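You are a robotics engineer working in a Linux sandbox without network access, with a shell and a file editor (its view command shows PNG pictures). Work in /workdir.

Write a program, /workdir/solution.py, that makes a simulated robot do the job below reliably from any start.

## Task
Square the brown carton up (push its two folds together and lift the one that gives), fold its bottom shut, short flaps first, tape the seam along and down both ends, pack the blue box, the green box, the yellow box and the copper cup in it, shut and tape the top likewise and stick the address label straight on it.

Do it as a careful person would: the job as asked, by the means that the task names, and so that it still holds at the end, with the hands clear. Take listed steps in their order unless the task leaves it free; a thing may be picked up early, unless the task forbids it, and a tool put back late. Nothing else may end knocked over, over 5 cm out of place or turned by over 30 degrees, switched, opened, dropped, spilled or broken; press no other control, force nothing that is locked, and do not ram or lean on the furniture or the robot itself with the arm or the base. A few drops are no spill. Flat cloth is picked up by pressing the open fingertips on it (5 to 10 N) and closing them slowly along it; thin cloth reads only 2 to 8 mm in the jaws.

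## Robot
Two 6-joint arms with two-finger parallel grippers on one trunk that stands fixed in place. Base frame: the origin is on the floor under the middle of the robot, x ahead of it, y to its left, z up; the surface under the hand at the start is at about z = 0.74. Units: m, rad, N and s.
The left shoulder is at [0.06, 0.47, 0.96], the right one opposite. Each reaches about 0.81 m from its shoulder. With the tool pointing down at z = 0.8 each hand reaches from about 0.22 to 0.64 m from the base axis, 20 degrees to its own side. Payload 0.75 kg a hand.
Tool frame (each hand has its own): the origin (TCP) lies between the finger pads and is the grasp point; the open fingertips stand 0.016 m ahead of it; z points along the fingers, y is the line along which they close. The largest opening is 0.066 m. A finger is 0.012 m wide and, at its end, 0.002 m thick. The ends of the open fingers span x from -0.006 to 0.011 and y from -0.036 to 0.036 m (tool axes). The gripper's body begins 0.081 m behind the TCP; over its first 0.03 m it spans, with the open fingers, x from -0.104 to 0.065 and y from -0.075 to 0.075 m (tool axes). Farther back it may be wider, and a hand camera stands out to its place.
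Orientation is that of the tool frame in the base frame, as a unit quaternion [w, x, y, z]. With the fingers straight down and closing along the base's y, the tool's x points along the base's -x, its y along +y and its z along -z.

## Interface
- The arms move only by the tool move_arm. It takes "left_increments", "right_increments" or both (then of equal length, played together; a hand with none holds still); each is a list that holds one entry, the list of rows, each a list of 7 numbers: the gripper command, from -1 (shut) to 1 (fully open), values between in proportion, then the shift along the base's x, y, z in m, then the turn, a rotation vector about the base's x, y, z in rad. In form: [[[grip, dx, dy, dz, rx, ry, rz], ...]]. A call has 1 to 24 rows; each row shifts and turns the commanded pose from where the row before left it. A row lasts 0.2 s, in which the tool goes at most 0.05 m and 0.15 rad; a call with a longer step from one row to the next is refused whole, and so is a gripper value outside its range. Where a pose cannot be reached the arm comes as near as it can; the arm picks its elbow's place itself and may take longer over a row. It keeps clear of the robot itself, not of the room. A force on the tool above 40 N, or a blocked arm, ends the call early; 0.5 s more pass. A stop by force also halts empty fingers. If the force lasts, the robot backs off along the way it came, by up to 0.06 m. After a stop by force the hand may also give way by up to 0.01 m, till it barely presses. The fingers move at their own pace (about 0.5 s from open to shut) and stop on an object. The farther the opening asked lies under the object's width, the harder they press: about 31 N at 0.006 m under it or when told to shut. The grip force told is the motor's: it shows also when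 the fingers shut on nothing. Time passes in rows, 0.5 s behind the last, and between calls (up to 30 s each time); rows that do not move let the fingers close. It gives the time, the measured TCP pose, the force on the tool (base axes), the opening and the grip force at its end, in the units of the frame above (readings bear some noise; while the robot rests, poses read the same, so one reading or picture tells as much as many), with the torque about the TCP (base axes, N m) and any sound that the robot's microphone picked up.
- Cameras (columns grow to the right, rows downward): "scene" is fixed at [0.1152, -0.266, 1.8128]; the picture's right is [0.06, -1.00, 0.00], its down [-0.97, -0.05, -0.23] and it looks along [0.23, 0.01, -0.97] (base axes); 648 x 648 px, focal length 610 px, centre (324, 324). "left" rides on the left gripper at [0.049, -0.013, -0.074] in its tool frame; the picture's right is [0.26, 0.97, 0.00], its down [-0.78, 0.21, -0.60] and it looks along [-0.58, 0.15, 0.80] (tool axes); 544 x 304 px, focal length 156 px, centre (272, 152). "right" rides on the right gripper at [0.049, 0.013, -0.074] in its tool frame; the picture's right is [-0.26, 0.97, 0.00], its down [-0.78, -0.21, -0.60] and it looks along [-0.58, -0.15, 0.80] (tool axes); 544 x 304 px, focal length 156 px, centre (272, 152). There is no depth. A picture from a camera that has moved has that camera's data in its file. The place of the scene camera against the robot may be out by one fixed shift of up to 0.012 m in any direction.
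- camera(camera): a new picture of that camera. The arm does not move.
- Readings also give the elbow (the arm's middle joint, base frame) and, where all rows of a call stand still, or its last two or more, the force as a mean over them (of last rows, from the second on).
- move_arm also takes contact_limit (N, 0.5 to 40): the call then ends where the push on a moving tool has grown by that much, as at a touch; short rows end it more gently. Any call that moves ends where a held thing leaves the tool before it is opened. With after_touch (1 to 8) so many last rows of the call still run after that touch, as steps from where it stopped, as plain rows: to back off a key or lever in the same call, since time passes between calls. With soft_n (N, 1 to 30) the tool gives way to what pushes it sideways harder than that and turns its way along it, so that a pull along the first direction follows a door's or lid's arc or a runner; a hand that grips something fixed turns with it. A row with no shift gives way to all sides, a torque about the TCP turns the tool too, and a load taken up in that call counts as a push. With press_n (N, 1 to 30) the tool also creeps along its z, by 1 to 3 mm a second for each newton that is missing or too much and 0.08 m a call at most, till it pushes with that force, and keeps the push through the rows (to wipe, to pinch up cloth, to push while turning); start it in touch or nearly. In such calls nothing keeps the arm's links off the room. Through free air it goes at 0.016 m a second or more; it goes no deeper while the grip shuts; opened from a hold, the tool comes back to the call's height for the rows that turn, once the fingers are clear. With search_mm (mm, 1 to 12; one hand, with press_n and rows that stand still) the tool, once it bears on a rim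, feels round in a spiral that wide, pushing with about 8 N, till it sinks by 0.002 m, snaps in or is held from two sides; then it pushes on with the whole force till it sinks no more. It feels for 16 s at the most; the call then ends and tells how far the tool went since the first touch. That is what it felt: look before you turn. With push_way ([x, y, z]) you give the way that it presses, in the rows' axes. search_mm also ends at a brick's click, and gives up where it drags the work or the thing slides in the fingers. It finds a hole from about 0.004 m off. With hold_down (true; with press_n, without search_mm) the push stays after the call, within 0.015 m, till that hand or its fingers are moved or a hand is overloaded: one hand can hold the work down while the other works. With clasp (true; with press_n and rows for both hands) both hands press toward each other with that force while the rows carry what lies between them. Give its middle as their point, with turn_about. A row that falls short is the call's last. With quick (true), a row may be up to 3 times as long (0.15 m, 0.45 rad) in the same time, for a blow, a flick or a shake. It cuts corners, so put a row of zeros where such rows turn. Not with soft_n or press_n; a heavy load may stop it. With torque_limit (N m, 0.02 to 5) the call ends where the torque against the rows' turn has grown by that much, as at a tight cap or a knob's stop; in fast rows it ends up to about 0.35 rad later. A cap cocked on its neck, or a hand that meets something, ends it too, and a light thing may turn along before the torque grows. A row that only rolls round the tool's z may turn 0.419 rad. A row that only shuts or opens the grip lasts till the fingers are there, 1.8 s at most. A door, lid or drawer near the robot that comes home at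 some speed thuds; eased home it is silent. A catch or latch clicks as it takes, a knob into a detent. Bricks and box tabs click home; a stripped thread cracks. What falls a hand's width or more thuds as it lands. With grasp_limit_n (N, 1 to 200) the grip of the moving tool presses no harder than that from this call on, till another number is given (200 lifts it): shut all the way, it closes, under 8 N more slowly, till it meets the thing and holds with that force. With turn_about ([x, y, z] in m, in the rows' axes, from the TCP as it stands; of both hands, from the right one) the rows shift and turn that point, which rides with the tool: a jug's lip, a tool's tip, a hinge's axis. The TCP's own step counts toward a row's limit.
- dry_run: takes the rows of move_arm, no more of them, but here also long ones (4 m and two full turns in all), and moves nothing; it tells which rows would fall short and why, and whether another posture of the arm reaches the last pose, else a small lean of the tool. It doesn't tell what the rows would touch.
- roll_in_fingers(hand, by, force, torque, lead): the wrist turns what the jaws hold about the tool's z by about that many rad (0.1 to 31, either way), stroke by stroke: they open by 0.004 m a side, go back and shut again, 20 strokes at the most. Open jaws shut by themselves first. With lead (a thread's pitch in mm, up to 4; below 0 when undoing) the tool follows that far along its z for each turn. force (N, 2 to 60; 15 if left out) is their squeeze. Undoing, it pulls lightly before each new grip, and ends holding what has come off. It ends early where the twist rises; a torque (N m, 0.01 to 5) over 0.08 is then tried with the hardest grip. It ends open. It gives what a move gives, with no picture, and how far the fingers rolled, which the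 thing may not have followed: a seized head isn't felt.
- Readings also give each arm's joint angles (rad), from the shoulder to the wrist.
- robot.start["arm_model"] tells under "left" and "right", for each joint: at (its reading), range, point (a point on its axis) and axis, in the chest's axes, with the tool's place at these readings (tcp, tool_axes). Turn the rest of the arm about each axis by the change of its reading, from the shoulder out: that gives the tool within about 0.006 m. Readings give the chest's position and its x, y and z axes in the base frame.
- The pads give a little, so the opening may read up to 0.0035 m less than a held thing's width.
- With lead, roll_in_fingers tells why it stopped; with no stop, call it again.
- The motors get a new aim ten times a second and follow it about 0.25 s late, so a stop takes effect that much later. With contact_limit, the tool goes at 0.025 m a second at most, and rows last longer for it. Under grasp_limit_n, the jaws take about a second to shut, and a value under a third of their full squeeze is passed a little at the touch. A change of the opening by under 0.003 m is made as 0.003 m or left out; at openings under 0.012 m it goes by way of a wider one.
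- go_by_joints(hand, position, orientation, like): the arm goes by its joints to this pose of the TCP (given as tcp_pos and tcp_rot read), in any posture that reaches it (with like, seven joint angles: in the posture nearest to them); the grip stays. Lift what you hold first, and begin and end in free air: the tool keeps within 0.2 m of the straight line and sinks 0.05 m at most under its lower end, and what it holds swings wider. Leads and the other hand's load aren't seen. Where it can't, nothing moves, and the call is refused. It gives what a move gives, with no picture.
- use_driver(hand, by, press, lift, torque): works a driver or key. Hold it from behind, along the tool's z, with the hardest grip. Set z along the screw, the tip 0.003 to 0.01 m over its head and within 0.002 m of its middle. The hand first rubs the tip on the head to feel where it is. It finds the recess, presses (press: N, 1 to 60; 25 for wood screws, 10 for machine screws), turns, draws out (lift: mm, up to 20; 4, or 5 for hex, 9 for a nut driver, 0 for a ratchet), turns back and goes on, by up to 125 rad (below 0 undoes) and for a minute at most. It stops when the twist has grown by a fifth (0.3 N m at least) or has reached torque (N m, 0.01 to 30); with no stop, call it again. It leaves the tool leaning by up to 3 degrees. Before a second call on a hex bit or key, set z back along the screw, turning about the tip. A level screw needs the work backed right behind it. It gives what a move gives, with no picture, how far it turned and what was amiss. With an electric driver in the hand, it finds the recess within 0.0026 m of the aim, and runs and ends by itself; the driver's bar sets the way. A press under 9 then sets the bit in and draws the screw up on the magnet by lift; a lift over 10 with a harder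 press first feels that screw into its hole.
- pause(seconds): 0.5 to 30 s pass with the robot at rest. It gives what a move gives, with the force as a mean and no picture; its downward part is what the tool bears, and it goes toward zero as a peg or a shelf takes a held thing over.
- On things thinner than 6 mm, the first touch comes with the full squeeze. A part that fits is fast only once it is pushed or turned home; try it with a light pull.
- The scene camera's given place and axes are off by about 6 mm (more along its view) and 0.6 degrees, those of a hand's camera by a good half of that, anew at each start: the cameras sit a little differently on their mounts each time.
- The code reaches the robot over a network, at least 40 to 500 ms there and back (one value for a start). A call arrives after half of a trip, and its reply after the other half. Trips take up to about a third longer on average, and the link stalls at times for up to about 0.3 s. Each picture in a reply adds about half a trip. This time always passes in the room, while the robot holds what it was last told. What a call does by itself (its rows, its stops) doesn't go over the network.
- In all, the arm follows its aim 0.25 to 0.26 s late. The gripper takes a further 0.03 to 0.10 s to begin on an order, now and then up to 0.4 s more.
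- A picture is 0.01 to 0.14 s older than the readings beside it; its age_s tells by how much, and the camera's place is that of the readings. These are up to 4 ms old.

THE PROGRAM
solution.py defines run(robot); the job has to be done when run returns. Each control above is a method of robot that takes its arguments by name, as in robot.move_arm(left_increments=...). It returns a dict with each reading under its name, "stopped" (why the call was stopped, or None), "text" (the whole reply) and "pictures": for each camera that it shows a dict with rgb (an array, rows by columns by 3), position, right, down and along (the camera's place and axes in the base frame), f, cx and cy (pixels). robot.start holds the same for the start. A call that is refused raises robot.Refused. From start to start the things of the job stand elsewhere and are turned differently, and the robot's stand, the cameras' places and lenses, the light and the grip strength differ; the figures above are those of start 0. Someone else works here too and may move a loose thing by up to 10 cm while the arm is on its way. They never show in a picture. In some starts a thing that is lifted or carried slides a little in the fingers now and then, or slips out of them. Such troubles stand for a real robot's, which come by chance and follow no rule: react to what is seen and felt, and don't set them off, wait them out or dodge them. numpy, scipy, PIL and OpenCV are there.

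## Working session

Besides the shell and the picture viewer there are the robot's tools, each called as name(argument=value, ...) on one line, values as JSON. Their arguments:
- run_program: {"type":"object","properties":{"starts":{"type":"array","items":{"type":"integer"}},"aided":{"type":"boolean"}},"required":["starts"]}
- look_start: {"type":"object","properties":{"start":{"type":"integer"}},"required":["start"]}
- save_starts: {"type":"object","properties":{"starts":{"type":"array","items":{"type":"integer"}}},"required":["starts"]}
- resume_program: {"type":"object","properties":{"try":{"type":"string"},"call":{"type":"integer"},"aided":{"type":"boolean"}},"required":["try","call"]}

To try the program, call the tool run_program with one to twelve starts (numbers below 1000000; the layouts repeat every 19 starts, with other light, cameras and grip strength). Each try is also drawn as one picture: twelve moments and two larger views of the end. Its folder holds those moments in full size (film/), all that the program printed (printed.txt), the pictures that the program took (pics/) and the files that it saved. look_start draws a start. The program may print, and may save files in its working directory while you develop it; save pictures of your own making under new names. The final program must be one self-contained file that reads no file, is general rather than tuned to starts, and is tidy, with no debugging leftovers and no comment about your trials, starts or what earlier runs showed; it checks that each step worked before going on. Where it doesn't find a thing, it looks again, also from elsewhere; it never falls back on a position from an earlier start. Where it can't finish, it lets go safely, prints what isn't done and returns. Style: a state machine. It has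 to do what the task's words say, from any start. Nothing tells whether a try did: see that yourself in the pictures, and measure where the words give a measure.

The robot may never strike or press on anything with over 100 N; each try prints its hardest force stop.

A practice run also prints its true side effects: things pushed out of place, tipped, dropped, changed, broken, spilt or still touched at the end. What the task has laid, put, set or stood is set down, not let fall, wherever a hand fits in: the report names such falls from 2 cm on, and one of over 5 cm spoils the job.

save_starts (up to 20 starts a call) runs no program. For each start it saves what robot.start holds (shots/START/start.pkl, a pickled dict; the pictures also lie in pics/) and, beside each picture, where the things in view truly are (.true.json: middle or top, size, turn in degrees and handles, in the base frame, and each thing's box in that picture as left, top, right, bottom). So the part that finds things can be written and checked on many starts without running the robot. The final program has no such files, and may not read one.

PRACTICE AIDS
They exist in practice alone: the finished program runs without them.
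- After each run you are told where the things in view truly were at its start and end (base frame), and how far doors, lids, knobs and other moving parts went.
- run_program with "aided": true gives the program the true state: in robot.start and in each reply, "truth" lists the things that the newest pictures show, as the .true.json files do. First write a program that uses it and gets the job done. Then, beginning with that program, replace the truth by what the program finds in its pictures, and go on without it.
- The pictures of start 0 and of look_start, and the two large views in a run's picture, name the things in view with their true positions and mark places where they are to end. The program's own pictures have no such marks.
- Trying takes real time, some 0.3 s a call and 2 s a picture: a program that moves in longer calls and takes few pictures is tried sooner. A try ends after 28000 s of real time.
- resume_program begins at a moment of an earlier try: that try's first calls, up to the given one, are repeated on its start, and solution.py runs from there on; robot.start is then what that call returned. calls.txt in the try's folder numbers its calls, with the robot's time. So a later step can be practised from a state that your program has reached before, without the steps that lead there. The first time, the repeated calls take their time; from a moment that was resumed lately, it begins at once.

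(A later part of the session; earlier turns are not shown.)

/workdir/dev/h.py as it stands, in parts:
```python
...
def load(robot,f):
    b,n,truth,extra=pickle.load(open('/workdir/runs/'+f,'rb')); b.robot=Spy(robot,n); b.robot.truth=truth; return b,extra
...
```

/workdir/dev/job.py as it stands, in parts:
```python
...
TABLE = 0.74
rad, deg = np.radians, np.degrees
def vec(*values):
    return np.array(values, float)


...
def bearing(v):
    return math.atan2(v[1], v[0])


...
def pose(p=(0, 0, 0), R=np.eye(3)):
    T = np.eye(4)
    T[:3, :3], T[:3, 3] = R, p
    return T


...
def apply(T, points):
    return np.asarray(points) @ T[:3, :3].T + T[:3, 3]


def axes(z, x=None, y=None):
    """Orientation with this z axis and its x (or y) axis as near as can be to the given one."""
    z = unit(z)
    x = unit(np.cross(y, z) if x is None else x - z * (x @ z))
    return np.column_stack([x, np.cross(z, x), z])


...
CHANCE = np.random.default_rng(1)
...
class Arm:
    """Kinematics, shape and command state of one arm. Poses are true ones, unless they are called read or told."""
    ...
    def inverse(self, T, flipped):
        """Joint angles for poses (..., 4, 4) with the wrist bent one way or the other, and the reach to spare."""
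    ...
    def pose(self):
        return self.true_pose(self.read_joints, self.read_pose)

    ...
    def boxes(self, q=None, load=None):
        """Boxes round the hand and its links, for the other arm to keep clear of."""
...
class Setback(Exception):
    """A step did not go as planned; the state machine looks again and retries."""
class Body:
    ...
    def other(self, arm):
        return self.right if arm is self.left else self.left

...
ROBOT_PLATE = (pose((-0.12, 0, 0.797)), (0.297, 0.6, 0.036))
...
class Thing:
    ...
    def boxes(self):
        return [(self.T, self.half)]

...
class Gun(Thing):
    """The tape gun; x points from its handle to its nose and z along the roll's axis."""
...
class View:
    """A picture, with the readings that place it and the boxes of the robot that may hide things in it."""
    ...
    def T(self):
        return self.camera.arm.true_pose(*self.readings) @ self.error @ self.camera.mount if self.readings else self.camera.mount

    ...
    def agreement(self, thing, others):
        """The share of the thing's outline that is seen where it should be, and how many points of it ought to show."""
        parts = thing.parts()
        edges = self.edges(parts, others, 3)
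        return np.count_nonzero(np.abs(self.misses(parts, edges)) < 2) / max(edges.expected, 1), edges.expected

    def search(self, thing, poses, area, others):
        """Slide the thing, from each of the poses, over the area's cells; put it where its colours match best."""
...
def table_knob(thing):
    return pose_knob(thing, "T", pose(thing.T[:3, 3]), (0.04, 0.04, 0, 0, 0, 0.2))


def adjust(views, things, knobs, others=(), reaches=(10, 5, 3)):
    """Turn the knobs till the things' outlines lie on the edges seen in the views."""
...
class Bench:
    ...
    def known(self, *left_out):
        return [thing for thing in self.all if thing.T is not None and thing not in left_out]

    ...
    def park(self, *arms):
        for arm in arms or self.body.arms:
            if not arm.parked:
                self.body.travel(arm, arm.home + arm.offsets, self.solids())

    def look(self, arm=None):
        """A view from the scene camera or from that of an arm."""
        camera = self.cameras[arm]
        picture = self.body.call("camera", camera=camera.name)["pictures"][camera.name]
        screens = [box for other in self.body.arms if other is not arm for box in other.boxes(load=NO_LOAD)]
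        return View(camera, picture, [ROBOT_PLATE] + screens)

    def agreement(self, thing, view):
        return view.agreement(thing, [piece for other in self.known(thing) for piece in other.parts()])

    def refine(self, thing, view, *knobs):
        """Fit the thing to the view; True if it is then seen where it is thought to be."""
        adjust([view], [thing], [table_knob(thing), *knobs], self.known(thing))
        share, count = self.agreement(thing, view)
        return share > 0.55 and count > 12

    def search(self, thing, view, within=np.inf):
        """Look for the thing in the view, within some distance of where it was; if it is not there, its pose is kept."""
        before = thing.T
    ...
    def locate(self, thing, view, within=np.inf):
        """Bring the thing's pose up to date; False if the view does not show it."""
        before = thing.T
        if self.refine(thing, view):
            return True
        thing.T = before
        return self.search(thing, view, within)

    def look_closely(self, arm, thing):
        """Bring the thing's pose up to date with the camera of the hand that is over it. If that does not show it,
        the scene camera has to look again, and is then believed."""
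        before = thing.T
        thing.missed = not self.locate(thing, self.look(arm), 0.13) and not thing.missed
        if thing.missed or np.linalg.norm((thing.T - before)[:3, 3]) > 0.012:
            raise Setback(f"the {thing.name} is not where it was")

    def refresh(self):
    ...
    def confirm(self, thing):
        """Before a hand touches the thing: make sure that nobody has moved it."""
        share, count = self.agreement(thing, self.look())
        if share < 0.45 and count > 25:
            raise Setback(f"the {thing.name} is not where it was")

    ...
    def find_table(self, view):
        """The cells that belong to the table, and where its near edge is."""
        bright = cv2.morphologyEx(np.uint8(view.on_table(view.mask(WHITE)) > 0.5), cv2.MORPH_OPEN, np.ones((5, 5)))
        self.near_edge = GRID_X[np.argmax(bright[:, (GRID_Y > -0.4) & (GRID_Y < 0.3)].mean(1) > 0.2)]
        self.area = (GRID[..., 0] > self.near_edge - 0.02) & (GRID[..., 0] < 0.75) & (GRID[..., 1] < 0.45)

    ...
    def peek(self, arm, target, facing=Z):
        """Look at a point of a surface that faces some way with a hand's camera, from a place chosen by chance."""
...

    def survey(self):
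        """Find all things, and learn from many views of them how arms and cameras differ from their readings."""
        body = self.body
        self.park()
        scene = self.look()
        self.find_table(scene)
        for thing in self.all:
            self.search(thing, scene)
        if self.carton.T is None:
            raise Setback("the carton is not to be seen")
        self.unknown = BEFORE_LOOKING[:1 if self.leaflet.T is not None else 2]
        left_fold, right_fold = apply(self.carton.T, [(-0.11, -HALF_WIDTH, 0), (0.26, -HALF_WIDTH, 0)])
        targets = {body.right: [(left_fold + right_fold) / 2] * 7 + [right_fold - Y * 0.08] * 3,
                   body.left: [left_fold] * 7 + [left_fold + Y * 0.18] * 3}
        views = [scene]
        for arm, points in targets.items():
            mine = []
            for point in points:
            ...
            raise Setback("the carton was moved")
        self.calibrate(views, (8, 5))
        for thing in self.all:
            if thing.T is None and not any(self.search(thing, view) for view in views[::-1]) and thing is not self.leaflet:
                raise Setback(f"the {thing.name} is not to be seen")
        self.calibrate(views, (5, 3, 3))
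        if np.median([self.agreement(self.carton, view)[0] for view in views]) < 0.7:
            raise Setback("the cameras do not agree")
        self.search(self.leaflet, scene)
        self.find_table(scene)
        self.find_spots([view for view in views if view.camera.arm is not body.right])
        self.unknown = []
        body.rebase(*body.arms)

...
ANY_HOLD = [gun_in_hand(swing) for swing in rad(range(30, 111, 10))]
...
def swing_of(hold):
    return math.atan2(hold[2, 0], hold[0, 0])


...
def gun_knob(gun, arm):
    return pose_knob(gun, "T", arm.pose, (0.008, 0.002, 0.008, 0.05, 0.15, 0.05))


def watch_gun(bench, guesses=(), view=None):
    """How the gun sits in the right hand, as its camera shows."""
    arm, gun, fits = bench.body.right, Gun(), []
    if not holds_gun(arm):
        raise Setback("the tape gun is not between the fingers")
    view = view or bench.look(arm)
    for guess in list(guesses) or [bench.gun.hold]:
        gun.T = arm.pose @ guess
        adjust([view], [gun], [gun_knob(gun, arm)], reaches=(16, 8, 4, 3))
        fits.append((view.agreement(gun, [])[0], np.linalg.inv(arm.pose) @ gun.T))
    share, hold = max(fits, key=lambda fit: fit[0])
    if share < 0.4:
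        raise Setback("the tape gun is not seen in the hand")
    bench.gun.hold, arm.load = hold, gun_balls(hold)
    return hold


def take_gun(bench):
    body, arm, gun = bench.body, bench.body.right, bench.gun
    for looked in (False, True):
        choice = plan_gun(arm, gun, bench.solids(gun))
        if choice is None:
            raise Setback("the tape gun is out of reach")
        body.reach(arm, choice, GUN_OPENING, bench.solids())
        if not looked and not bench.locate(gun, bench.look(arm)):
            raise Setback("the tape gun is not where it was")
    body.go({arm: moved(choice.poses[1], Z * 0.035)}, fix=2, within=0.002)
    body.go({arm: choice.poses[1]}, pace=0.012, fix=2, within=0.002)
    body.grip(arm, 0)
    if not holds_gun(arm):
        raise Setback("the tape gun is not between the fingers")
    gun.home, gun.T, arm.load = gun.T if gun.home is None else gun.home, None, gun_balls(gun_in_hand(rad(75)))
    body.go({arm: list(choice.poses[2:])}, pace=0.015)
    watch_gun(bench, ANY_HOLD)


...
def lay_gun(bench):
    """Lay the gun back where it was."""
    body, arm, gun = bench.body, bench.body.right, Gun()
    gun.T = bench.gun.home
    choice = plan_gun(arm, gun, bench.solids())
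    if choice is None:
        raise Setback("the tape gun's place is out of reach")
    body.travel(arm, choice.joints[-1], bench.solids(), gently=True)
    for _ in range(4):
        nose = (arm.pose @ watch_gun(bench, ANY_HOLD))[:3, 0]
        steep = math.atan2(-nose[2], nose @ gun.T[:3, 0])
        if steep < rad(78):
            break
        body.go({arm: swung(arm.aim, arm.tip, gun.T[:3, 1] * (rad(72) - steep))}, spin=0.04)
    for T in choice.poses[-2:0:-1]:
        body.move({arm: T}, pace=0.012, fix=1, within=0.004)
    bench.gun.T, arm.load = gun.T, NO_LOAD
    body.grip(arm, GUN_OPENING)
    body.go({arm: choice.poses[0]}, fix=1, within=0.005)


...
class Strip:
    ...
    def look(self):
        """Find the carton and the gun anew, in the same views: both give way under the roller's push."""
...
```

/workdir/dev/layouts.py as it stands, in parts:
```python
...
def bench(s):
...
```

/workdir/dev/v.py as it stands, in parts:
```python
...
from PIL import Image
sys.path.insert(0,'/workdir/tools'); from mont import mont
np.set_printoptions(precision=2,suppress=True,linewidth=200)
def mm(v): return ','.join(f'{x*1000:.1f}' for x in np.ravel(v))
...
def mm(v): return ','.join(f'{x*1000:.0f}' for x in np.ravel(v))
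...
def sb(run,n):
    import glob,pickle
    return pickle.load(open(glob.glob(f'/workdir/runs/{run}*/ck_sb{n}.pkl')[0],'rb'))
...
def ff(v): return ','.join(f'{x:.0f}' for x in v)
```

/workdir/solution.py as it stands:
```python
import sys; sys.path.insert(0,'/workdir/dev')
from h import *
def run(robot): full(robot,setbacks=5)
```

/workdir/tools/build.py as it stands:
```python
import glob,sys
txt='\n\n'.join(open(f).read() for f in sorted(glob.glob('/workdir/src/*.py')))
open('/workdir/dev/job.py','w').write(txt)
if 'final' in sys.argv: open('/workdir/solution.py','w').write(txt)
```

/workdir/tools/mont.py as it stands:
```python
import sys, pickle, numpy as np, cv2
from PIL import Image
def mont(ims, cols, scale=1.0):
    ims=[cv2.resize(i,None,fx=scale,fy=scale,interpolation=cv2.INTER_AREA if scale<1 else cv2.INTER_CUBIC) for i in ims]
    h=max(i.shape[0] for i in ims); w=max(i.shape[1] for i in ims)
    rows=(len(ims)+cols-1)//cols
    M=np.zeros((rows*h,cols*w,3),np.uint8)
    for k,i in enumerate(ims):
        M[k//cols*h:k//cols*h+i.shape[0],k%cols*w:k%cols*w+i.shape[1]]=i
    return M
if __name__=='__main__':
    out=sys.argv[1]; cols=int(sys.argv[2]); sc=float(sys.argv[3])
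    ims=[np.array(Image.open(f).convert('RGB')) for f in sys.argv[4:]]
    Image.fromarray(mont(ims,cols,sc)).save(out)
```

View /tmp/x.png

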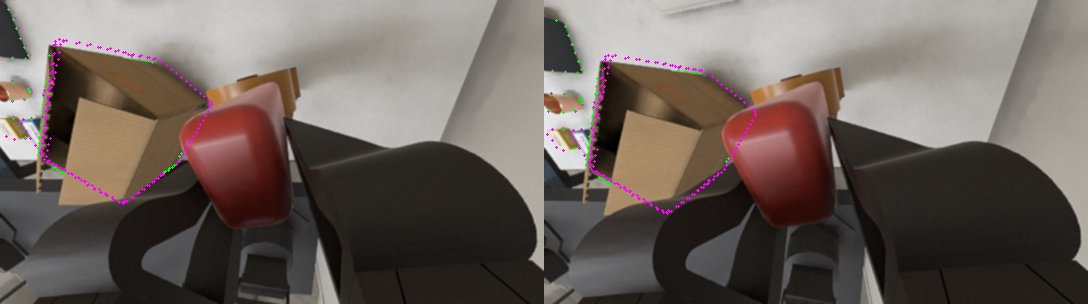

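```bash
cd /workdir; cat > /tmp/a.py <<'E'
from v import *
for n in (504,511,517):
    j,n,truth,views=sb('168_start128',n); arm=j.body.right; view=views[-1]
    gun=Gun(); out=[]
    for guess in ANY_HOLD:
        gun.T = arm.pose @ guess
        adjust([view], [gun], [gun_knob(gun, arm)], reaches=(16, 8, 4, 3))
        h=np.linalg.inv(arm.pose) @ gun.T
        s,c=view.agreement(gun, []); out.append(f"{deg(swing_of(guess)):.0f}>{deg(swing_of(h)):.0f}:{s:.2f}/{c}")
    t=truth['red tape gun']
    print(n,' '.join(out),'true c',mm(apply(np.linalg.inv(arm.pose),vec(*t['centre']))),'model',mm(h[:3,3]))
E
tools/py /tmp/a.py; grep -v "seen C" runs/168_start116/log.txt | cut -c1-200 | tail -22;  grep -n "def full" -A42 dev/h.py | cut -c1-220
```

```text
  > 584 clasp_and_lead
    clasp 6:19/-27 7:23/-26 3:20/-29 2:20/-26 1:20/-26 1:23/-26 1:26/-25 [24,23,23] 1:24/-26 1:22/-25 [32,32,31] 3:24/-25 1:21/-27 [40,40,39] 2:14/-27 1:16/-27 [52,52,52] 1:15/-26 1:17/-26 1:15/-26 1:
650 pack
  > 661 pinch_and_lead right
692 pack
  > 699 take left blue box
  SETBACK 707 the blue box is not between the fingers ['pack', 'pack', 'pack', 'transfer', 'g', 'take', 'check_hold']
713 pack
  > 716 take left blue box
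  SETBACK 721 the blue box is not where it was ['pack', 'pack', 'pack', 'transfer', 'g', 'take', 'look_closely']
727 pack
  > 730 take left blue box
  SETBACK 739 the blue box is not between the fingers ['pack', 'pack', 'pack', 'transfer', 'g', 'take', 'check_hold']
745 pack
  > 748 take left blue box
  SETBACK 753 the blue box is not where it was ['pack', 'pack', 'pack', 'transfer', 'g', 'take', 'look_closely']
759 pack
  > 762 take left blue box
  SETBACK 773 the blue box is not between the fingers ['pack', 'pack', 'pack', 'transfer', 'g', 'take', 'check_hold']
774 END pack cart(1,-1;-1) labe(4,-1;-0) tape(0,-1;0) blue(-63,-44;-1) gree(3,-3;0) yell(4,-0;-1) copp(4,0;-34) leaf(6,-6;0)
775  address(520,185,815)y-90t0 blue(380,396,756)y-150t0 copper(351,262,761)y-135t0 green(313,161,754)y-180t0 yellow(414,164,752)y-107t0
real 983 s
147:def full(robot,run=None,n=None,until=('done',),setbacks=6,limit=120):
148-    t=time.time(); acts_log(); watch_log(); tab_log()
149-    j,s=jload(robot,run,n) if run else (Job(Spy(robot)),'survey')
150-    drive(j,s,until,limit,setbacks); shot(j.body,'end'); things(j.body); log('real %.0f s'%(time.time()-t))
151-
152-def flap_trace(j,pics=(),cam='scene'):
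153-    w=j.bench; b=j.body; F=np.linalg.inv(w.carton.seam_frame); k=[0]
154-    def fn():
155-        T=b.robot.truth; e='bottom' if w.carton.upper_end==BOTTOM else 'top'; o='top' if e=='bottom' else 'bottom'
156-        fl=lambda e:' '.join(f"{T[n]['now']:.0f}" if n in T else '-' for x in('front','back','left','right') for n in[f'brown carton {x} {e} flap'])
157-        c=T['brown carton']; log(' ',k[0],b.robot.n,'L',mm(apply(F,b.left.tip)),'R',mm(apply(F,b.right.tip)),'|',fl(e),'|',fl(o),'| c',mm(apply(F,vec(*c['centre']))),'y%.0f t%s'%(c['yaw'],c['tilt']))
158-        if k[0] in pics: shot(b,f'k{k[0]}',cam)
159-        k[0]+=1
160-    return trace(b,fn),fn
161-
162-def arm_trace(j,arms=None):
163-    b=j.body; k=[0]
164-    def fn():
165-        c=b.robot.truth.get('brown carton',{})
166-        log(k[0],b.robot.n,*[f"{a.side[0]} e{mm(a.pose[:3,3]-a.aim[:3,3])} ld{mm(a.lead[:3])} F{ff(a.force)} |" for a in arms or b.arms],mm(c.get('centre',0)),c.get('yaw'),c.get('tilt')); k[0]+=1
167-    return trace(b,fn),fn
168-
169-def gun_state(j,tag=''):
170-    w=j.bench; a=j.body.right; w.glance(); h=J.watch_gun(w); G=np.linalg.inv(w.carton.seam_frame)@a.pose@h; d=G[:3,0]
171-    log(j.body.robot.n,tag,'roller',mm(apply(G,ROLLER)),'lean %.0f'%deg(math.atan2(d[0],-d[2])),'sw %.0f'%deg(swing_of(h)),'F',ff(w.carton.seam_frame[:3,:3].T@a.force),'C',mm(w.carton.T[:2,3]),'%.0f'%deg(bearing(w.ca
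172-
173-def square_trace(j,pics=()):
174-    """after each move: right fingertip (lower one) and left fingertip in the table frame of the carton as planned, true angle/tilt/shift"""
175-    w=j.bench; b=j.body; F=np.linalg.inv(table_frame(w.carton)); k=[0]; c0=vec(*b.robot.truth['brown carton']['centre'])
176-    def fn():
177-        T=b.robot.truth; c=T['brown carton']; r=b.right; tips=[apply(F@r.pose,FINGERTIP+Y*s*r.width/2) for s in(1,-1)]; low=min(tips,key=lambda p:p[2])
178-        a=[t['now'] for n,t in T.items() if n.endswith('left wall') and 'now' in t]
179-        log(k[0],b.robot.n,'R',mm(low),'F',ff(F[:3,:3]@r.force),'| L',mm(apply(F,b.left.tip)),'F',ff(F[:3,:3]@b.left.force),'| a',a and round(a[0]),'c',mm(F[:3,:3]@(vec(*c['centre'])-c0)),'y%.0f t%s'%(c['yaw'],c['til
180-        if k[0] in pics: shot(b,f'k{k[0]}'); shot(b,f'r{k[0]}','right'); shot(b,f'l{k[0]}','left')
181-        k[0]+=1
182-    return trace(b,fn)
183-
184-def roller_state(j,look=True):
185-    w=j.bench; a=j.body.right; h=WG(w) if look else w.gun.hold; G=np.linalg.inv(w.carton.seam_frame)@a.pose@h; d=G[:3,0]; ax=-G[:3,2]
186-    return '(%s) ln%.0f tl%.0f yw%.0f sw%.0f'%(mm(apply(G,ROLLER)),deg(math.atan2(d[0],-d[2])),deg(math.asin(ax[2])),deg(math.atan2(-ax[0],ax[1])),deg(swing_of(h)))
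187-WG=J.watch_gun
188-def heard(b):
189-    h,b.heard=b.heard,[]; return ''.join(x[0] for x in h) or '-'
--
216:def full(robot,run=None,n=None,until=('done',),setbacks=6,limit=120):
217-    t=time.time(); acts_log(); strip_log(); tab_log()
218-    j,s=jload(robot,run,n) if run else (Job(Spy(robot)),'survey')
219-    drive(j,s,until,limit,setbacks); shot(j.body,'end'); things(j.body); log('real %.0f s'%(time.time()-t))
220-
221-def clasp_trace(j,pics=()):
222-    """per move, for each hand: tip in the true carton's frame (along, across, up), error and force along the axis (+ = squeezed)"""
223-    b=j.body; w=j.bench; cl=J.clasp_and_lead
224-    def traced(bench,plan,goal):
225-        k=[0]
226-        log('goal',mm(goal[:2,3]),'%.0f'%deg(bearing(goal[:3,0])),'n',len(plan[b.left].poses),*[f'{a.side[0]} z%s'%ff(100*(bench.carton.T[:3,:3].T@plan[a].poses[1][:3,2])) for a in b.arms])
227-        def fn():
228-            T=b.robot.truth; ax=unit(b.left.tip-b.right.tip); c=T['brown carton']; o=[]
229-            for a in b.arms:
230-                e=a.pose[:3,3]-a.aim[:3,3]; s=-a.sign; ea=e@ax*s; fa=a.force@ax*s
231-                o.append(f"{a.side[0]} e{ea*1e3:.0f}/{1e3*np.linalg.norm(e-ax*(e@ax)):.0f} ld{1e3*a.lead[:3]@ax*s:.0f}/{1e3*np.linalg.norm(a.lead[:3]-ax*(a.lead[:3]@ax)):.0f} F{fa:.0f}/{np.linalg.norm(a.force-ax*(a.f
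232-            mid=(b.left.tip+b.right.tip)/2
233-            log(k[0],b.robot.n,*o,'gap %.0f'%(1e3*np.linalg.norm(b.left.tip-b.right.tip)),'d %.0f'%(1e3*np.linalg.norm(mid-vec(*c['centre']))),'y%.0f/%.0f t%s'%(c['yaw'],wrap(deg(bearing(ax))+90,180)-90,c['tilt']))
234-            if k[0] in pics: shot(b,f'k{k[0]}')
235-            k[0]+=1
236-        cf=Bench.confirm
237-        def confirm(s,t): cf(s,t); trace(b,fn)
238-        Bench.confirm=confirm
239-        try: cl(bench,plan,goal)
240-        except Setback as e: log('SETBACK',e)
241-        shot(b,'after'); raise SystemExit
242-    J.clasp_and_lead=traced
243-def until_exit(j,s):
244-    try:
245-        for _ in range(6): s=getattr(j,s)()
246-    except SystemExit: pass
247-def clasp_log(j,stop=True):
248-    b=j.body; cl=Body.clasp; lead=J.clasp_and_lead
249-    def clasp(s,goals,*a):
250-        n=s.robot.n
251-        try: cl(s,goals,*a)
252-        finally:
253-            k=s.robot.n-n; ax=unit(s.left.tip-s.right.tip); shot(s); c=s.robot.truth['brown carton']; mid=(s.left.tip+s.right.tip)/2
254-            log(n,k,*[f"{x.side[0]} e{1e3*np.linalg.norm(np.cross((x.pose-goals[x])[:3,3],ax)):.0f} F{x.force@ax*-x.sign:.0f}/{np.linalg.norm(np.cross(x.force,ax)):.0f}" for x in s.arms],'gap %.0f'%(1e3*np.linalg.nor
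255-    Body.clasp=clasp
256-    def traced(bench,plan,goal):
257-        log('goal',mm(goal[:2,3]),'%.0f'%deg(bearing(goal[:3,0])))
258-        try: lead(bench,plan,goal)
--
294:def full(robot,*a,**k): quiet_logs(); _full(robot,*a,**k)
295-def clasp_fine(j,pics=()):
296-    """after each call of a clasp: both tips (along, across, up) in the true carton's frame, forces, the carton's rise and tilt"""
297-    b=j.body; w=j.bench; lead=J.clasp_and_lead; pl=Body.play; k=[0]
298-    def true_T():
299-        Tt=b.robot.truth; P={n:vec(*Tt[n]['centre']) for n in Tt if n.startswith('brown') and 'centre' in Tt[n]}
300-        return P
301-    def led(bench,plan,path):
302-        F=np.linalg.inv(planar(*path[0][:2,3],bearing(path[0][:3,0]),path[0][2,3])); c0={}
303-        log('held',*[f"{a.side[0]} z{ff(100*F[:3,:3]@plan[a].poses[1][:3,2])} y{ff(100*F[:3,:3]@plan[a].poses[1][:3,1])}" for a in b.arms])
304-        def play(s,tracks,**o):
305-            r=pl(s,tracks,**o)
306-            if o.get('clasp'):
307-                P=true_T(); c0.update({n:p for n,p in P.items() if n not in c0}); d=lambda n:mm(F[:3,:3]@(P[n]-c0[n])) if n in P else '-'
308-                log(k[0],s.robot.n,*[f"{a.side[0]}({mm(apply(F,a.tip))}) F{ff(F[:3,:3]@a.force)}" for a in b.arms],'| f',d('brown carton'),'l',d('brown carton left wall'),'r',d('brown carton right wall'),'t',s.robot.
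309-                if k[0] in pics: shot(b,f'k{k[0]}'); shot(b,f'r{k[0]}','right'); shot(b,f'l{k[0]}','left')
310-                k[0]+=1
311-            return r
312-        Body.play=play
313-        try: lead(bench,plan,path); log('OK')
314-        except Setback as e: log('SETBACK',e)
315-        raise SystemExit
316-    J.clasp_and_lead=led
317-def clasp_slip(j):
318-    """after each clasp step: where each pad is on the true end wall (across, up; from the first), nominal and true tilt"""
319-    b=j.body; cl=Body.clasp; lead=J.clasp_and_lead; out=[]
320-    def led(bench,plan,path):
321-        own=Solids(bench.carton.shape()); pads={}
322-        for a,c in plan.items():
323-            G=np.linalg.inv(path[0])@c.poses[1]; pads[a]=min([FINGERTIP+Y*s*.033 for s in(1,-1)],key=lambda p:own.distance(apply(G,p)[None])[0])
324-        def clasp(s,goals,*a):
325-            n=s.robot.n
326-            try: cl(s,goals,*a)
327-            finally:
328-                T=s.robot.truth; P={k:vec(*T['brown carton'+k]['centre']) for k in('',' left wall',' right wall')}; o=[]
329-                mid=(P[' left wall']+P[' right wall'])/2; ex=unit(P[' left wall']-P[' right wall']); ey=P['']-mid; ey=unit(ey-ex*(ey@ex)); R=np.array([ex,ey,np.cross(ex,ey)])
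330-                G=goals[b.left]@np.linalg.inv(np.linalg.inv(path[0])@plan[b.left].poses[1])
331-                out.append('%d:%.0f/%d '%(s.robot.n-n,deg(tilt_of(G)),abs(T['brown carton']['tilt']-90))+' '.join(mm((R@(apply(x.pose,pads[x])-mid))[1:]) for x in b.arms)+' F%.0f'%max(np.linalg.norm(x.force) for x in
332-        Body.clasp=clasp
333-        try: lead(bench,plan,path); log('OK')
334-        except Setback as e: log('SETBACK',e)
335-        log(' | '.join(out[::2])); shot(b,'after'); log('goal',mm(path[-1][:3,3]),'end',mm(true_carton(b,path[-1].copy())[:3,3]))
336-        raise SystemExitTraceback (most recent call last):
  File "/tmp/a.py", line 7, in <module>
    adjust([view], [gun], [gun_knob(gun, arm)], reaches=(16, 8, 4, 3))
    ~~~~~~^^^^^^^^^^^^^^^^^^^^^^^^^^^^^^^^^^^^^^^^^^^^^^^^^^^^^^^^^^^^
  File "/workdir/dev/job.py", line 1016, in adjust
    sightings = [(view, thing, view.edges(thing.parts(), [piece for other in (*things, *others) if other is not thing
                               ^^^^^^^^^^
AttributeError: 'tuple' object has no attribute 'edges'
```

```bash
cd /workdir; cat > /tmp/a.py <<'E'
from v import *
for n in (504,511,517):
    j,n,truth,views=sb('168_start128',n); arm=j.body.right; view=[x for x in views[-1] if isinstance(x,View)][0]
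    if n==504: print([type(x).__name__ for x in views[-1]],len(views))
    gun=Gun(); out=[]
    for guess in ANY_HOLD:
        gun.T = arm.pose @ guess
        adjust([view], [gun], [gun_knob(gun, arm)], reaches=(16, 8, 4, 3))
        h=np.linalg.inv(arm.pose) @ gun.T
        s,c=view.agreement(gun, []); out.append(f"{deg(swing_of(guess)):.0f}>{deg(swing_of(h)):.0f}:{s:.2f}/{c}")
    t=truth['red tape gun']
    print(n,' '.join(out),'true c',mm(apply(np.linalg.inv(arm.pose),vec(*t['centre']))),'model',mm(h[:3,3]))
for n in (707,721,739,753,773):
    j,n,truth,views=sb('168_start116',n); a=j.body.left; t=truth['blue box']; it=j.bench.items[0]
    print(n,'model',mm(it.T[:3,3]),'%.0f'%deg(bearing(it.T[:3,0])),'true',mm(t['centre']),t['yaw'],t['tilt'],'tip',mm(a.tip),'z',a.pose[:3,2],'w',mm([a.width]),'q',ff(deg(a.joints)))
E
tools/py /tmp/a.py; tools/py tools/mont.py /tmp/x.png 2 1 runs/168_start116/p_sv707.png runs/168_start116/p_sv721.png runs/168_start116/p_sv739.png runs/168_start116/p_sv753.png
```

```text
['View', 'dict', 'dict'] 2
504 30>30:0.00/89 40>40:0.00/95 50>50:0.00/109 60>64:0.01/120 70>77:0.02/129 80>87:0.07/120 90>97:0.12/109 100>101:0.30/105 110>104:0.18/98 true c -12,-18,107 model -8,-21,104
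511 30>30:0.02/86 40>40:0.01/97 50>50:0.02/111 60>60:0.03/117 70>74:0.03/127 80>83:0.07/132 90>92:0.12/120 100>102:0.31/108 110>105:0.19/101 true c -11,-20,106 model -8,-13,101
517 30>27:0.09/91 40>40:0.02/100 50>50:0.02/114 60>60:0.03/119 70>75:0.05/128 80>81:0.06/137 90>93:0.13/124 100>102:0.31/109 110>104:0.18/104 true c -11,-20,106 model -8,-21,104
707 model 317,352,756 29 true 380,396,756 -150.0 0 tip 317,352,751 z [-0. -0. -1.] w 0 q 25,16,136,-0,28,-126
721 model 317,352,756 29 true 380,396,756 -150.0 0 tip 318,352,823 z [ 0.  0. -1.] w 66 q 25,3,133,-0,44,-125
739 model 317,352,756 29 true 380,396,756 -150.0 0 tip 316,351,751 z [-0.  0. -1.] w 0 q 25,16,135,0,29,-126
753 model 317,352,756 29 true 380,396,756 -150.0 0 tip 318,352,823 z [ 0.  0. -1.] w 66 q 25,3,133,-0,44,-125
773 model 317,352,756 29 true 380,396,756 -150.0 0 tip 313,353,749 z [-0.01  0.01 -1.  ] w 0 q 25,16,136,-0,29,-126
```

View /tmp/x.png

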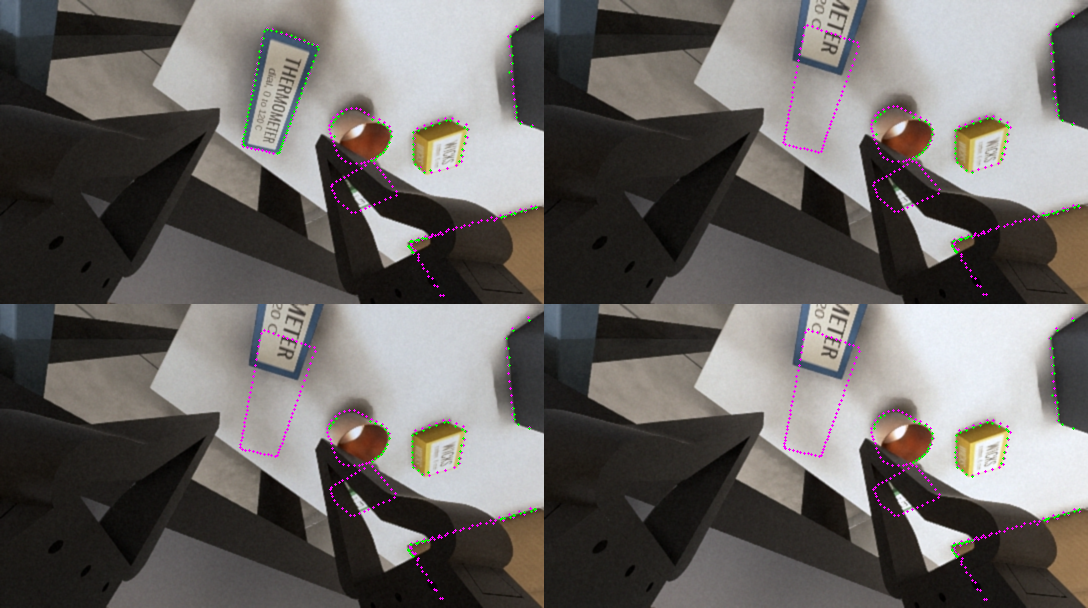

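```bash
cd /workdir; cat runs/168_start120/pics/014_right.json | head -c 700; echo; cat src/20_arm.py | sed -n 1,125p
```

```text
{"position": [0.4798, -0.2569, 0.9699], "right": [-0.8509, -0.5251, -0.0118], "down": [-0.4016, 0.6361, 0.6589], "along": [-0.3385, 0.5653, -0.7522], "f": 156.1, "cx": 272.0, "cy": 152.0, "age_s": 0.037}
# ---------------------------------------------------------------- arms

SIDES = ("left", "right")
FINGERTIP = vec(0.003, 0, 0.016)
FULL_OPENING = 0.066
JOINT_LOW = vec(-3.054, -1.815, 0.035, -3.054, -1.8326, -3.054)
JOINT_HIGH = vec(3.054, 1.2217, 3.1067, 3.054, 2.199, 3.054)
# Pitched farther back, the elbow would come near the trunk.
WAYPOINT_LOW = np.maximum(JOINT_LOW + 0.12, vec(-4, -1, -4, -4, -4, -4))
ELBOW, FOREARM, HAND_LENGTH = vec(0.0596, 0, 0.3), 0.3, 0.2
UPPER_ARM, ELBOW_SET = math.hypot(ELBOW[0], ELBOW[2]), math.atan2(ELBOW[0], ELBOW[2])

# The hand as balls (x, y, z, radius) in the tool frame; a finger's y counts from its pad.
FINGER_BALLS = np.array([
    (0, .002, .013, .003), (.007, .002, .013, .003), (-.002, .005, 0, .005), (.009, .005, 0, .005),
    (-.008, .011, -.02, .008), (.012, .011, -.02, .008), (-.014, .017, -.045, .011), (.017, .017, -.045, .011),
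    (-.009, .017, -.065, .011), (.009, .017, -.065, .011)])
BODY_BALLS = np.array(
    [(x, y, -.086, .013) for x in (-.009, .009) for y in (-.064, -.042, -.02, 0, .02, .042, .064)]
    + [(.025, y, -.097, .006) for y in (-.07, -.035, .035, .07)]
    + [(-.1, y, -.111, .014) for y in (-.01, .01)] + [(-.079, y, -.122, .015) for y in (-.01, .01)]
    + [(-.012, 0, -.115, .026), (-.05, 0, -.124, .014), (0, 0, -.15, .033), (0, 0, -.19, .035)])
FINGER_COUNT = 2 * len(FINGER_BALLS)
NO_LOAD = np.zeros((0, 4))
CHANCE = np.random.default_rng(1)
Choice = namedtuple("Choice", "score index poses joints")


def best_of(choices):
    return max(filter(None, choices), key=lambda choice: choice.score, default=None)


def least_score(choices):
    return min(choice.score if choice else -np.inf for choice in choices)


def about(axis, angles):
    """Rotations about the y (1) or z (2) axis."""
    R = np.zeros(np.shape(angles) + (3, 3))
    i, j = (axis + 1) % 3, (axis + 2) % 3
    R[..., axis, axis] = 1
    R[..., i, i] = R[..., j, j] = np.cos(angles)
    R[..., j, i] = np.sin(angles)
    R[..., i, j] = -np.sin(angles)
    return R


class Arm:
    """Kinematics, shape and command state of one arm. Poses are true ones, unless they are called read or told."""

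    def __init__(self, side):
        self.side = side
        self.sign = 1 if side == "right" else -1
        self.base = self.read_base = pose((0.06, -0.47 * self.sign, 0.96))
        self.offsets = np.zeros(6)
        self.home = None
        self.opening = FULL_OPENING
        self.load, self.held = NO_LOAD, None
        self.read_joints = self.read_pose = self.told = self.aim = None
        self.lead = np.zeros(6)
        self.width = self.force = self.moment = None
        self.route_failed = False

    @property
    def shoulder(self):
        return self.base[:3, 3]

    def chain(self, q):
        """Tool pose and elbow for joint angles (..., 6)."""
        q = np.asarray(q)
        upper = self.base[:3, :3] @ about(2, self.sign * q[..., 0]) @ about(1, q[..., 1])
        fore = upper @ about(1, q[..., 2])
        elbow = self.shoulder + upper @ ELBOW
        T = np.zeros(q.shape[:-1] + (4, 4))
        T[..., :3, :3] = fore @ about(2, self.sign * q[..., 3]) @ about(1, q[..., 4]) @ about(2, self.sign * q[..., 5])
        T[..., :3, 3] = elbow + FOREARM * fore[..., 2] + HAND_LENGTH * T[..., :3, 2]
        T[..., 3, 3] = 1
        return T, elbow

    def forward(self, q):
        return self.chain(q)[0]

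    def reading(self, read_joints):
        """The tool pose as the robot reckons it."""
        return self.read_base @ np.linalg.inv(self.base) @ self.forward(read_joints)

    def inverse(self, T, flipped):
        """Joint angles for poses (..., 4, 4) with the wrist bent one way or the other, and the reach to spare."""
        T = np.linalg.inv(self.base) @ T
        wrist = T[..., :3, 3] - HAND_LENGTH * T[..., :3, 2]
        reach = np.linalg.norm(wrist, axis=-1)
        bend = np.arccos(np.clip((reach ** 2 - UPPER_ARM ** 2 - FOREARM ** 2) / (2 * UPPER_ARM * FOREARM), -1, 1))
        swing = np.arctan2(wrist[..., 1], wrist[..., 0])
        pitch = (np.arctan2(np.hypot(wrist[..., 0], wrist[..., 1]), wrist[..., 2]) - ELBOW_SET
                 - np.arctan2(FOREARM * np.sin(bend), UPPER_ARM + FOREARM * np.cos(bend)))
        M = np.swapaxes(about(2, swing) @ about(1, pitch + bend + ELBOW_SET), -1, -2) @ T[..., :3, :3]
        s = -1 if flipped else 1
        q = np.stack([self.sign * swing, pitch, bend + ELBOW_SET,
                      self.sign * np.arctan2(s * M[..., 1, 2], s * M[..., 0, 2]),
                      s * np.arccos(np.clip(M[..., 2, 2], -1, 1)),
                      self.sign * np.arctan2(s * M[..., 2, 1], -s * M[..., 2, 0])], -1)
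        return q, UPPER_ARM + FOREARM - reach

    def follow(self, poses, flipped):
        """Joint paths for pose paths (..., n, 4, 4), and how much room (rad) each keeps to the arm's limits."""
        q, spare = self.inverse(poses, flipped)
        q = np.unwrap(q, axis=-2)
        read = q - self.offsets
        room = np.minimum(np.minimum(read - JOINT_LOW, JOINT_HIGH - read).min(-1), np.abs(read[..., 4]) - 0.15)
        return q, np.minimum(room, np.minimum(spare - 0.012, 0.45 - spare) * 10).min(-1)

    @property
    def joints(self):
        return self.read_joints + self.offsets

    @property
    def parked(self):
        return np.abs(self.read_joints - self.home).max() < 0.2

    @property
    def flipped(self):
        return self.read_joints[4] < 0

    def true_pose(self, read_joints, read_pose):
        return self.forward(read_joints + self.offsets) @ np.linalg.inv(self.reading(read_joints)) @ read_pose
```

```bash
cd /workdir; cp -r src /tmp/src_ctx19; cat > /tmp/e.py <<'E'
import sys; sys.path.insert(0,'/workdir/tools'); from sub import *
sub('50','''    def look_closely(self, arm, thing):
        """Bring the thing's pose up to date with the camera of the hand that is over it. If that does not show it,
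        the scene camera has to look again, and is then believed."""
        before = thing.T
        thing.missed = not self.locate(thing, self.look(arm), 0.13) and not thing.missed
        if thing.missed or np.linalg.norm((thing.T - before)[:3, 3]) > 0.012:
            raise Setback(f"the {thing.name} is not where it was")
''','''    def look_closely(self, arm, thing, within=0.012):
        """Bring the thing's pose up to date with the camera of the hand that is over it. If that does not show it,
        it has to be found from elsewhere, and that is then believed."""
        before = thing.T
        thing.missed = not self.locate(thing, self.look(arm), 0.13) and not thing.missed
        if thing.missed or np.linalg.norm((thing.T - before)[:3, 3]) > within:
            raise Setback(f"the {thing.name} is not where it was")

    def hunt(self, thing):
        """Look for the thing with the hands' cameras, ever farther from where it was."""
        for spread in np.linspace(0.02, 0.2, 8):
            target = np.clip(thing.T[:3, 3] + CHANCE.normal(0, spread, 3), (0.3, -0.45, TABLE), (0.55, 0.35, TABLE))
            arm = self.body.left if target[1] > 0 else self.body.right
            self.park(self.body.other(arm))
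            if self.locate(thing, self.peek(arm, target), 0.13 + 2 * spread):
                return self.park()
        raise Setback(f"the {thing.name} is not to be seen")
''',
'''            share, count = self.agreement(thing, view)
            if share < 0.5 and count > 25:
                self.locate(thing, view)
        return view
''','''            share, count = self.agreement(thing, view)
            if (thing.missed or share < 0.5 and count > 25) and not self.locate(thing, view) and thing.missed:
                self.hunt(thing)
        return view
''',
'''        share, count = self.agreement(thing, self.look())
        if share < 0.45 and count > 25:
            raise''','''        share, count = self.agreement(thing, self.look())
        if share < 0.45 and count > 25:
            raise''',
'''    def survey(self):
''','''    def vote(self, thing, views):
        """Unless the views agree well on the thing's place, each may propose another; False if none finds enough support."""
        def support():
            shares, counts = np.array([self.agreement(thing, view) for view in views]).T
            return shares @ counts / (counts.sum() + 20), thing.T

        best = (0, None) if thing.T is None else support()
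        for view in views:
            if best[0] < 0.6 and self.search(thing, view):
                adjust(views, [thing], [table_knob(thing)], self.known(thing))
                best = max(best, support(), key=lambda fit: fit[0])
        thing.T = best[1]
        return best[0] > 0.3

    def survey(self):
''',
'''        for thing in self.all:
            if thing.T is None and not any(self.search(thing, view) for view in views[::-1]) and thing is not self.leaflet:
                raise Setback(f"the {thing.name} is not to be seen")
''','''        for thing in (self.feeder, self.gun, *self.items):
            if not self.vote(thing, views):
                raise Setback(f"the {thing.name} is not to be seen")
''',
'''        self.search(self.leaflet, scene)
        self.find_table(scene)
''','''        any(self.search(self.leaflet, view) for view in views)
        self.find_table(scene)
''')
sub('65','''def watch_gun(bench, guesses=(), view=None):''','''def watch_gun(bench, guesses=(), view=None, least=0.4):''',
'''    if share < 0.4:
''','''    if share < least:
''','''watch_gun(bench, ANY_HOLD))[:3, 0]''','''watch_gun(bench, ANY_HOLD, least=0))[:3, 0]''',
'''        if not looked and not bench.locate(gun, bench.look(arm)):
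            raise Setback("the tape gun is not where it was")
''','''        if not looked:
            bench.look_closely(arm, gun, 0.03)
''')
E
python3 /tmp/e.py; python3 tools/build.py
cat > dev/replay.py <<'E'
"""Rebuild the survey's views of a run from its pictures."""
from v import *
import glob,json,copy,re
def survey_views(run):
    d=glob.glob(f'/workdir/runs/{run}*')[0]
    n=int([l for l in open(d+'/log.txt') if l.rstrip().endswith(' square')][0].split()[0])
    j=pickle.load(open(f'{d}/ck_{n}.pkl','rb'))[0]; b=j.bench; V=[]
    for p in sorted(glob.glob(d+'/pics/*.png')):
        k,name=re.findall(r'(\d+)_(\w+)\.png',p)[0]
        if not 0<int(k)<=n: continue
        P=json.load(open(p[:-3]+'json')); P['rgb']=np.array(Image.open(p))[...,:3]
        if name=='scene':
            V.append(View(b.cameras[None],P,[ROBOT_PLATE]+[x for a in j.body.arms for x in a.boxes(a.home+a.offsets)])); continue
        arm=getattr(j.body,name); cam=b.cameras[arm]; keep=arm.read_joints,arm.read_pose; opts=[]
        arm.read_pose=pose(P['position'],axes(P['along'],x=P['right']))@np.linalg.inv(cam.given)
        for fl in (False,True):
            arm.read_joints=Arm(name).inverse(arm.read_pose,fl)[0]
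            v=View(cam,P,[ROBOT_PLATE]); opts.append((v.agreement(b.carton,[])[0],v))
        V.append(max(opts,key=lambda o:o[0])[1]); arm.read_joints,arm.read_pose=keep
    return j,V
def support(b,t,V):
    s,c=np.array([b.agreement(t,v) for v in V]).T; return s@c/(c.sum()+20),c.sum()
E
cat > /tmp/a.py <<'E'
from replay import *
import sys
from multiprocessing import Pool
def f(s):
    j,V=survey_views(f'168_start{s}'); b=j.bench
    o=f"{s} n{len(V)} "+' '.join('%s %.2f/%d'%(t.name[:4],*support(b,t,V)) for t in b.known(b.leaflet))
    t0=time.time(); ch=[]
    for t in (b.feeder,b.gun,*b.items):
        T=t.T; r=b.vote(t,V)
        if t.T is not T or not r: ch.append(f"{t.name[:4]} {r} {mm(t.T[:2,3])};{deg(bearing(t.T[:3,0])):.0f} moved {mm((t.T-T)[:2,3])} s{support(b,t,V)[0]:.2f}")
    return o+' %.0fs '%(time.time()-t0)+' | '.join(ch)
for r in Pool(4).map(f,(115,116,117,118,119,120,121,122,124,126,128,129)): print(r)
E
nproc; tools/py /tmp/a.py
```

```text
2
115 n17 cart 0.89/2539 labe 0.56/653 tape 0.81/657 blue 0.49/308 gree 0.59/345 yell 0.13/121 copp 0.75/240 55s labe True 562,213;-166 moved 1,0 s0.57 | gree True 364,31;143 moved 1,-1 s0.61 | yell False 358,233;54 moved -0,0 s0.14
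116 n17 cart 0.89/2651 labe 0.67/783 tape 0.77/672 blue 0.45/341 gree 0.62/355 yell 0.35/178 copp 0.73/127 28s blue True 543,45;167 moved -1,-1 s0.46 | yell True 418,164;72 moved -0,-0 s0.36
117 n17 cart 0.91/2582 labe 0.62/575 tape 0.74/750 blue 0.61/311 gree 0.72/338 yell 0.65/156 copp 0.84/178 3s 
118 n16 cart 0.85/2267 labe 0.62/537 tape 0.81/674 blue 0.63/310 gree 0.62/243 yell 0.49/77 copp 0.81/281 11s 
119 n17 cart 0.90/2420 labe 0.73/921 tape 0.65/536 blue 0.36/114 gree 0.72/385 yell 0.55/162 copp 0.72/204 24s blue True 305,339;84 moved -0,1 s0.37 | yell True 417,250;86 moved -0,0 s0.56
120 n17 cart 0.87/2432 labe 0.60/671 tape 0.06/621 blue 0.34/379 gree 0.77/340 yell 0.34/247 copp 0.08/53 37s tape True 379,-421;2 moved -50,-7 s0.70 | blue True 508,165;-0 moved -0,1 s0.36 | yell True 393,175;153 moved -1,0 s0.35 | copp True 221,194;10 moved -209,604 s0.72
121 n17 cart 0.92/2303 labe 0.71/1109 tape 0.85/701 blue 0.49/280 gree 0.68/122 yell 0.46/116 copp 0.58/117 32s blue True 617,-50;86 moved -0,0 s0.50 | yell True 279,112;71 moved -0,-0 s0.49 | copp True 337,191;18 moved -0,1 s0.63
122 n17 cart 0.86/2592 labe 0.72/827 tape 0.70/703 blue 0.56/299 gree 0.68/354 yell 0.57/233 copp 0.70/230 33s yell True 249,35;107 moved 1,-1 s0.58
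124 n17 cart 0.91/2540 labe 0.64/706 tape 0.77/697 blue 0.43/278 gree 0.52/327 yell 0.40/232 copp 0.78/183 37s gree True 256,42;74 moved 0,0 s0.54
126 n16 cart 0.87/2269 labe 0.59/687 tape 0.76/623 blue 0.61/342 gree 0.75/319 yell 0.56/169 copp 0.79/240 33s labe True 464,155;-165 moved 0,0 s0.59 | yell True 543,-2;34 moved -0,0 s0.56
128 n17 cart 0.88/2372 labe 0.64/540 tape 0.82/705 blue 0.53/313 gree 0.67/285 yell 0.62/250 copp 0.80/172 19s 
129 n17 cart 0.86/2508 labe 0.63/718 tape 0.75/699 blue 0.54/295 gree 0.57/151 yell 0.61/245 copp 0.80/322 18s blue True 518,70;78 moved 1,0 s0.55 | gree True 364,310;57 moved 2,2 s0.62
```

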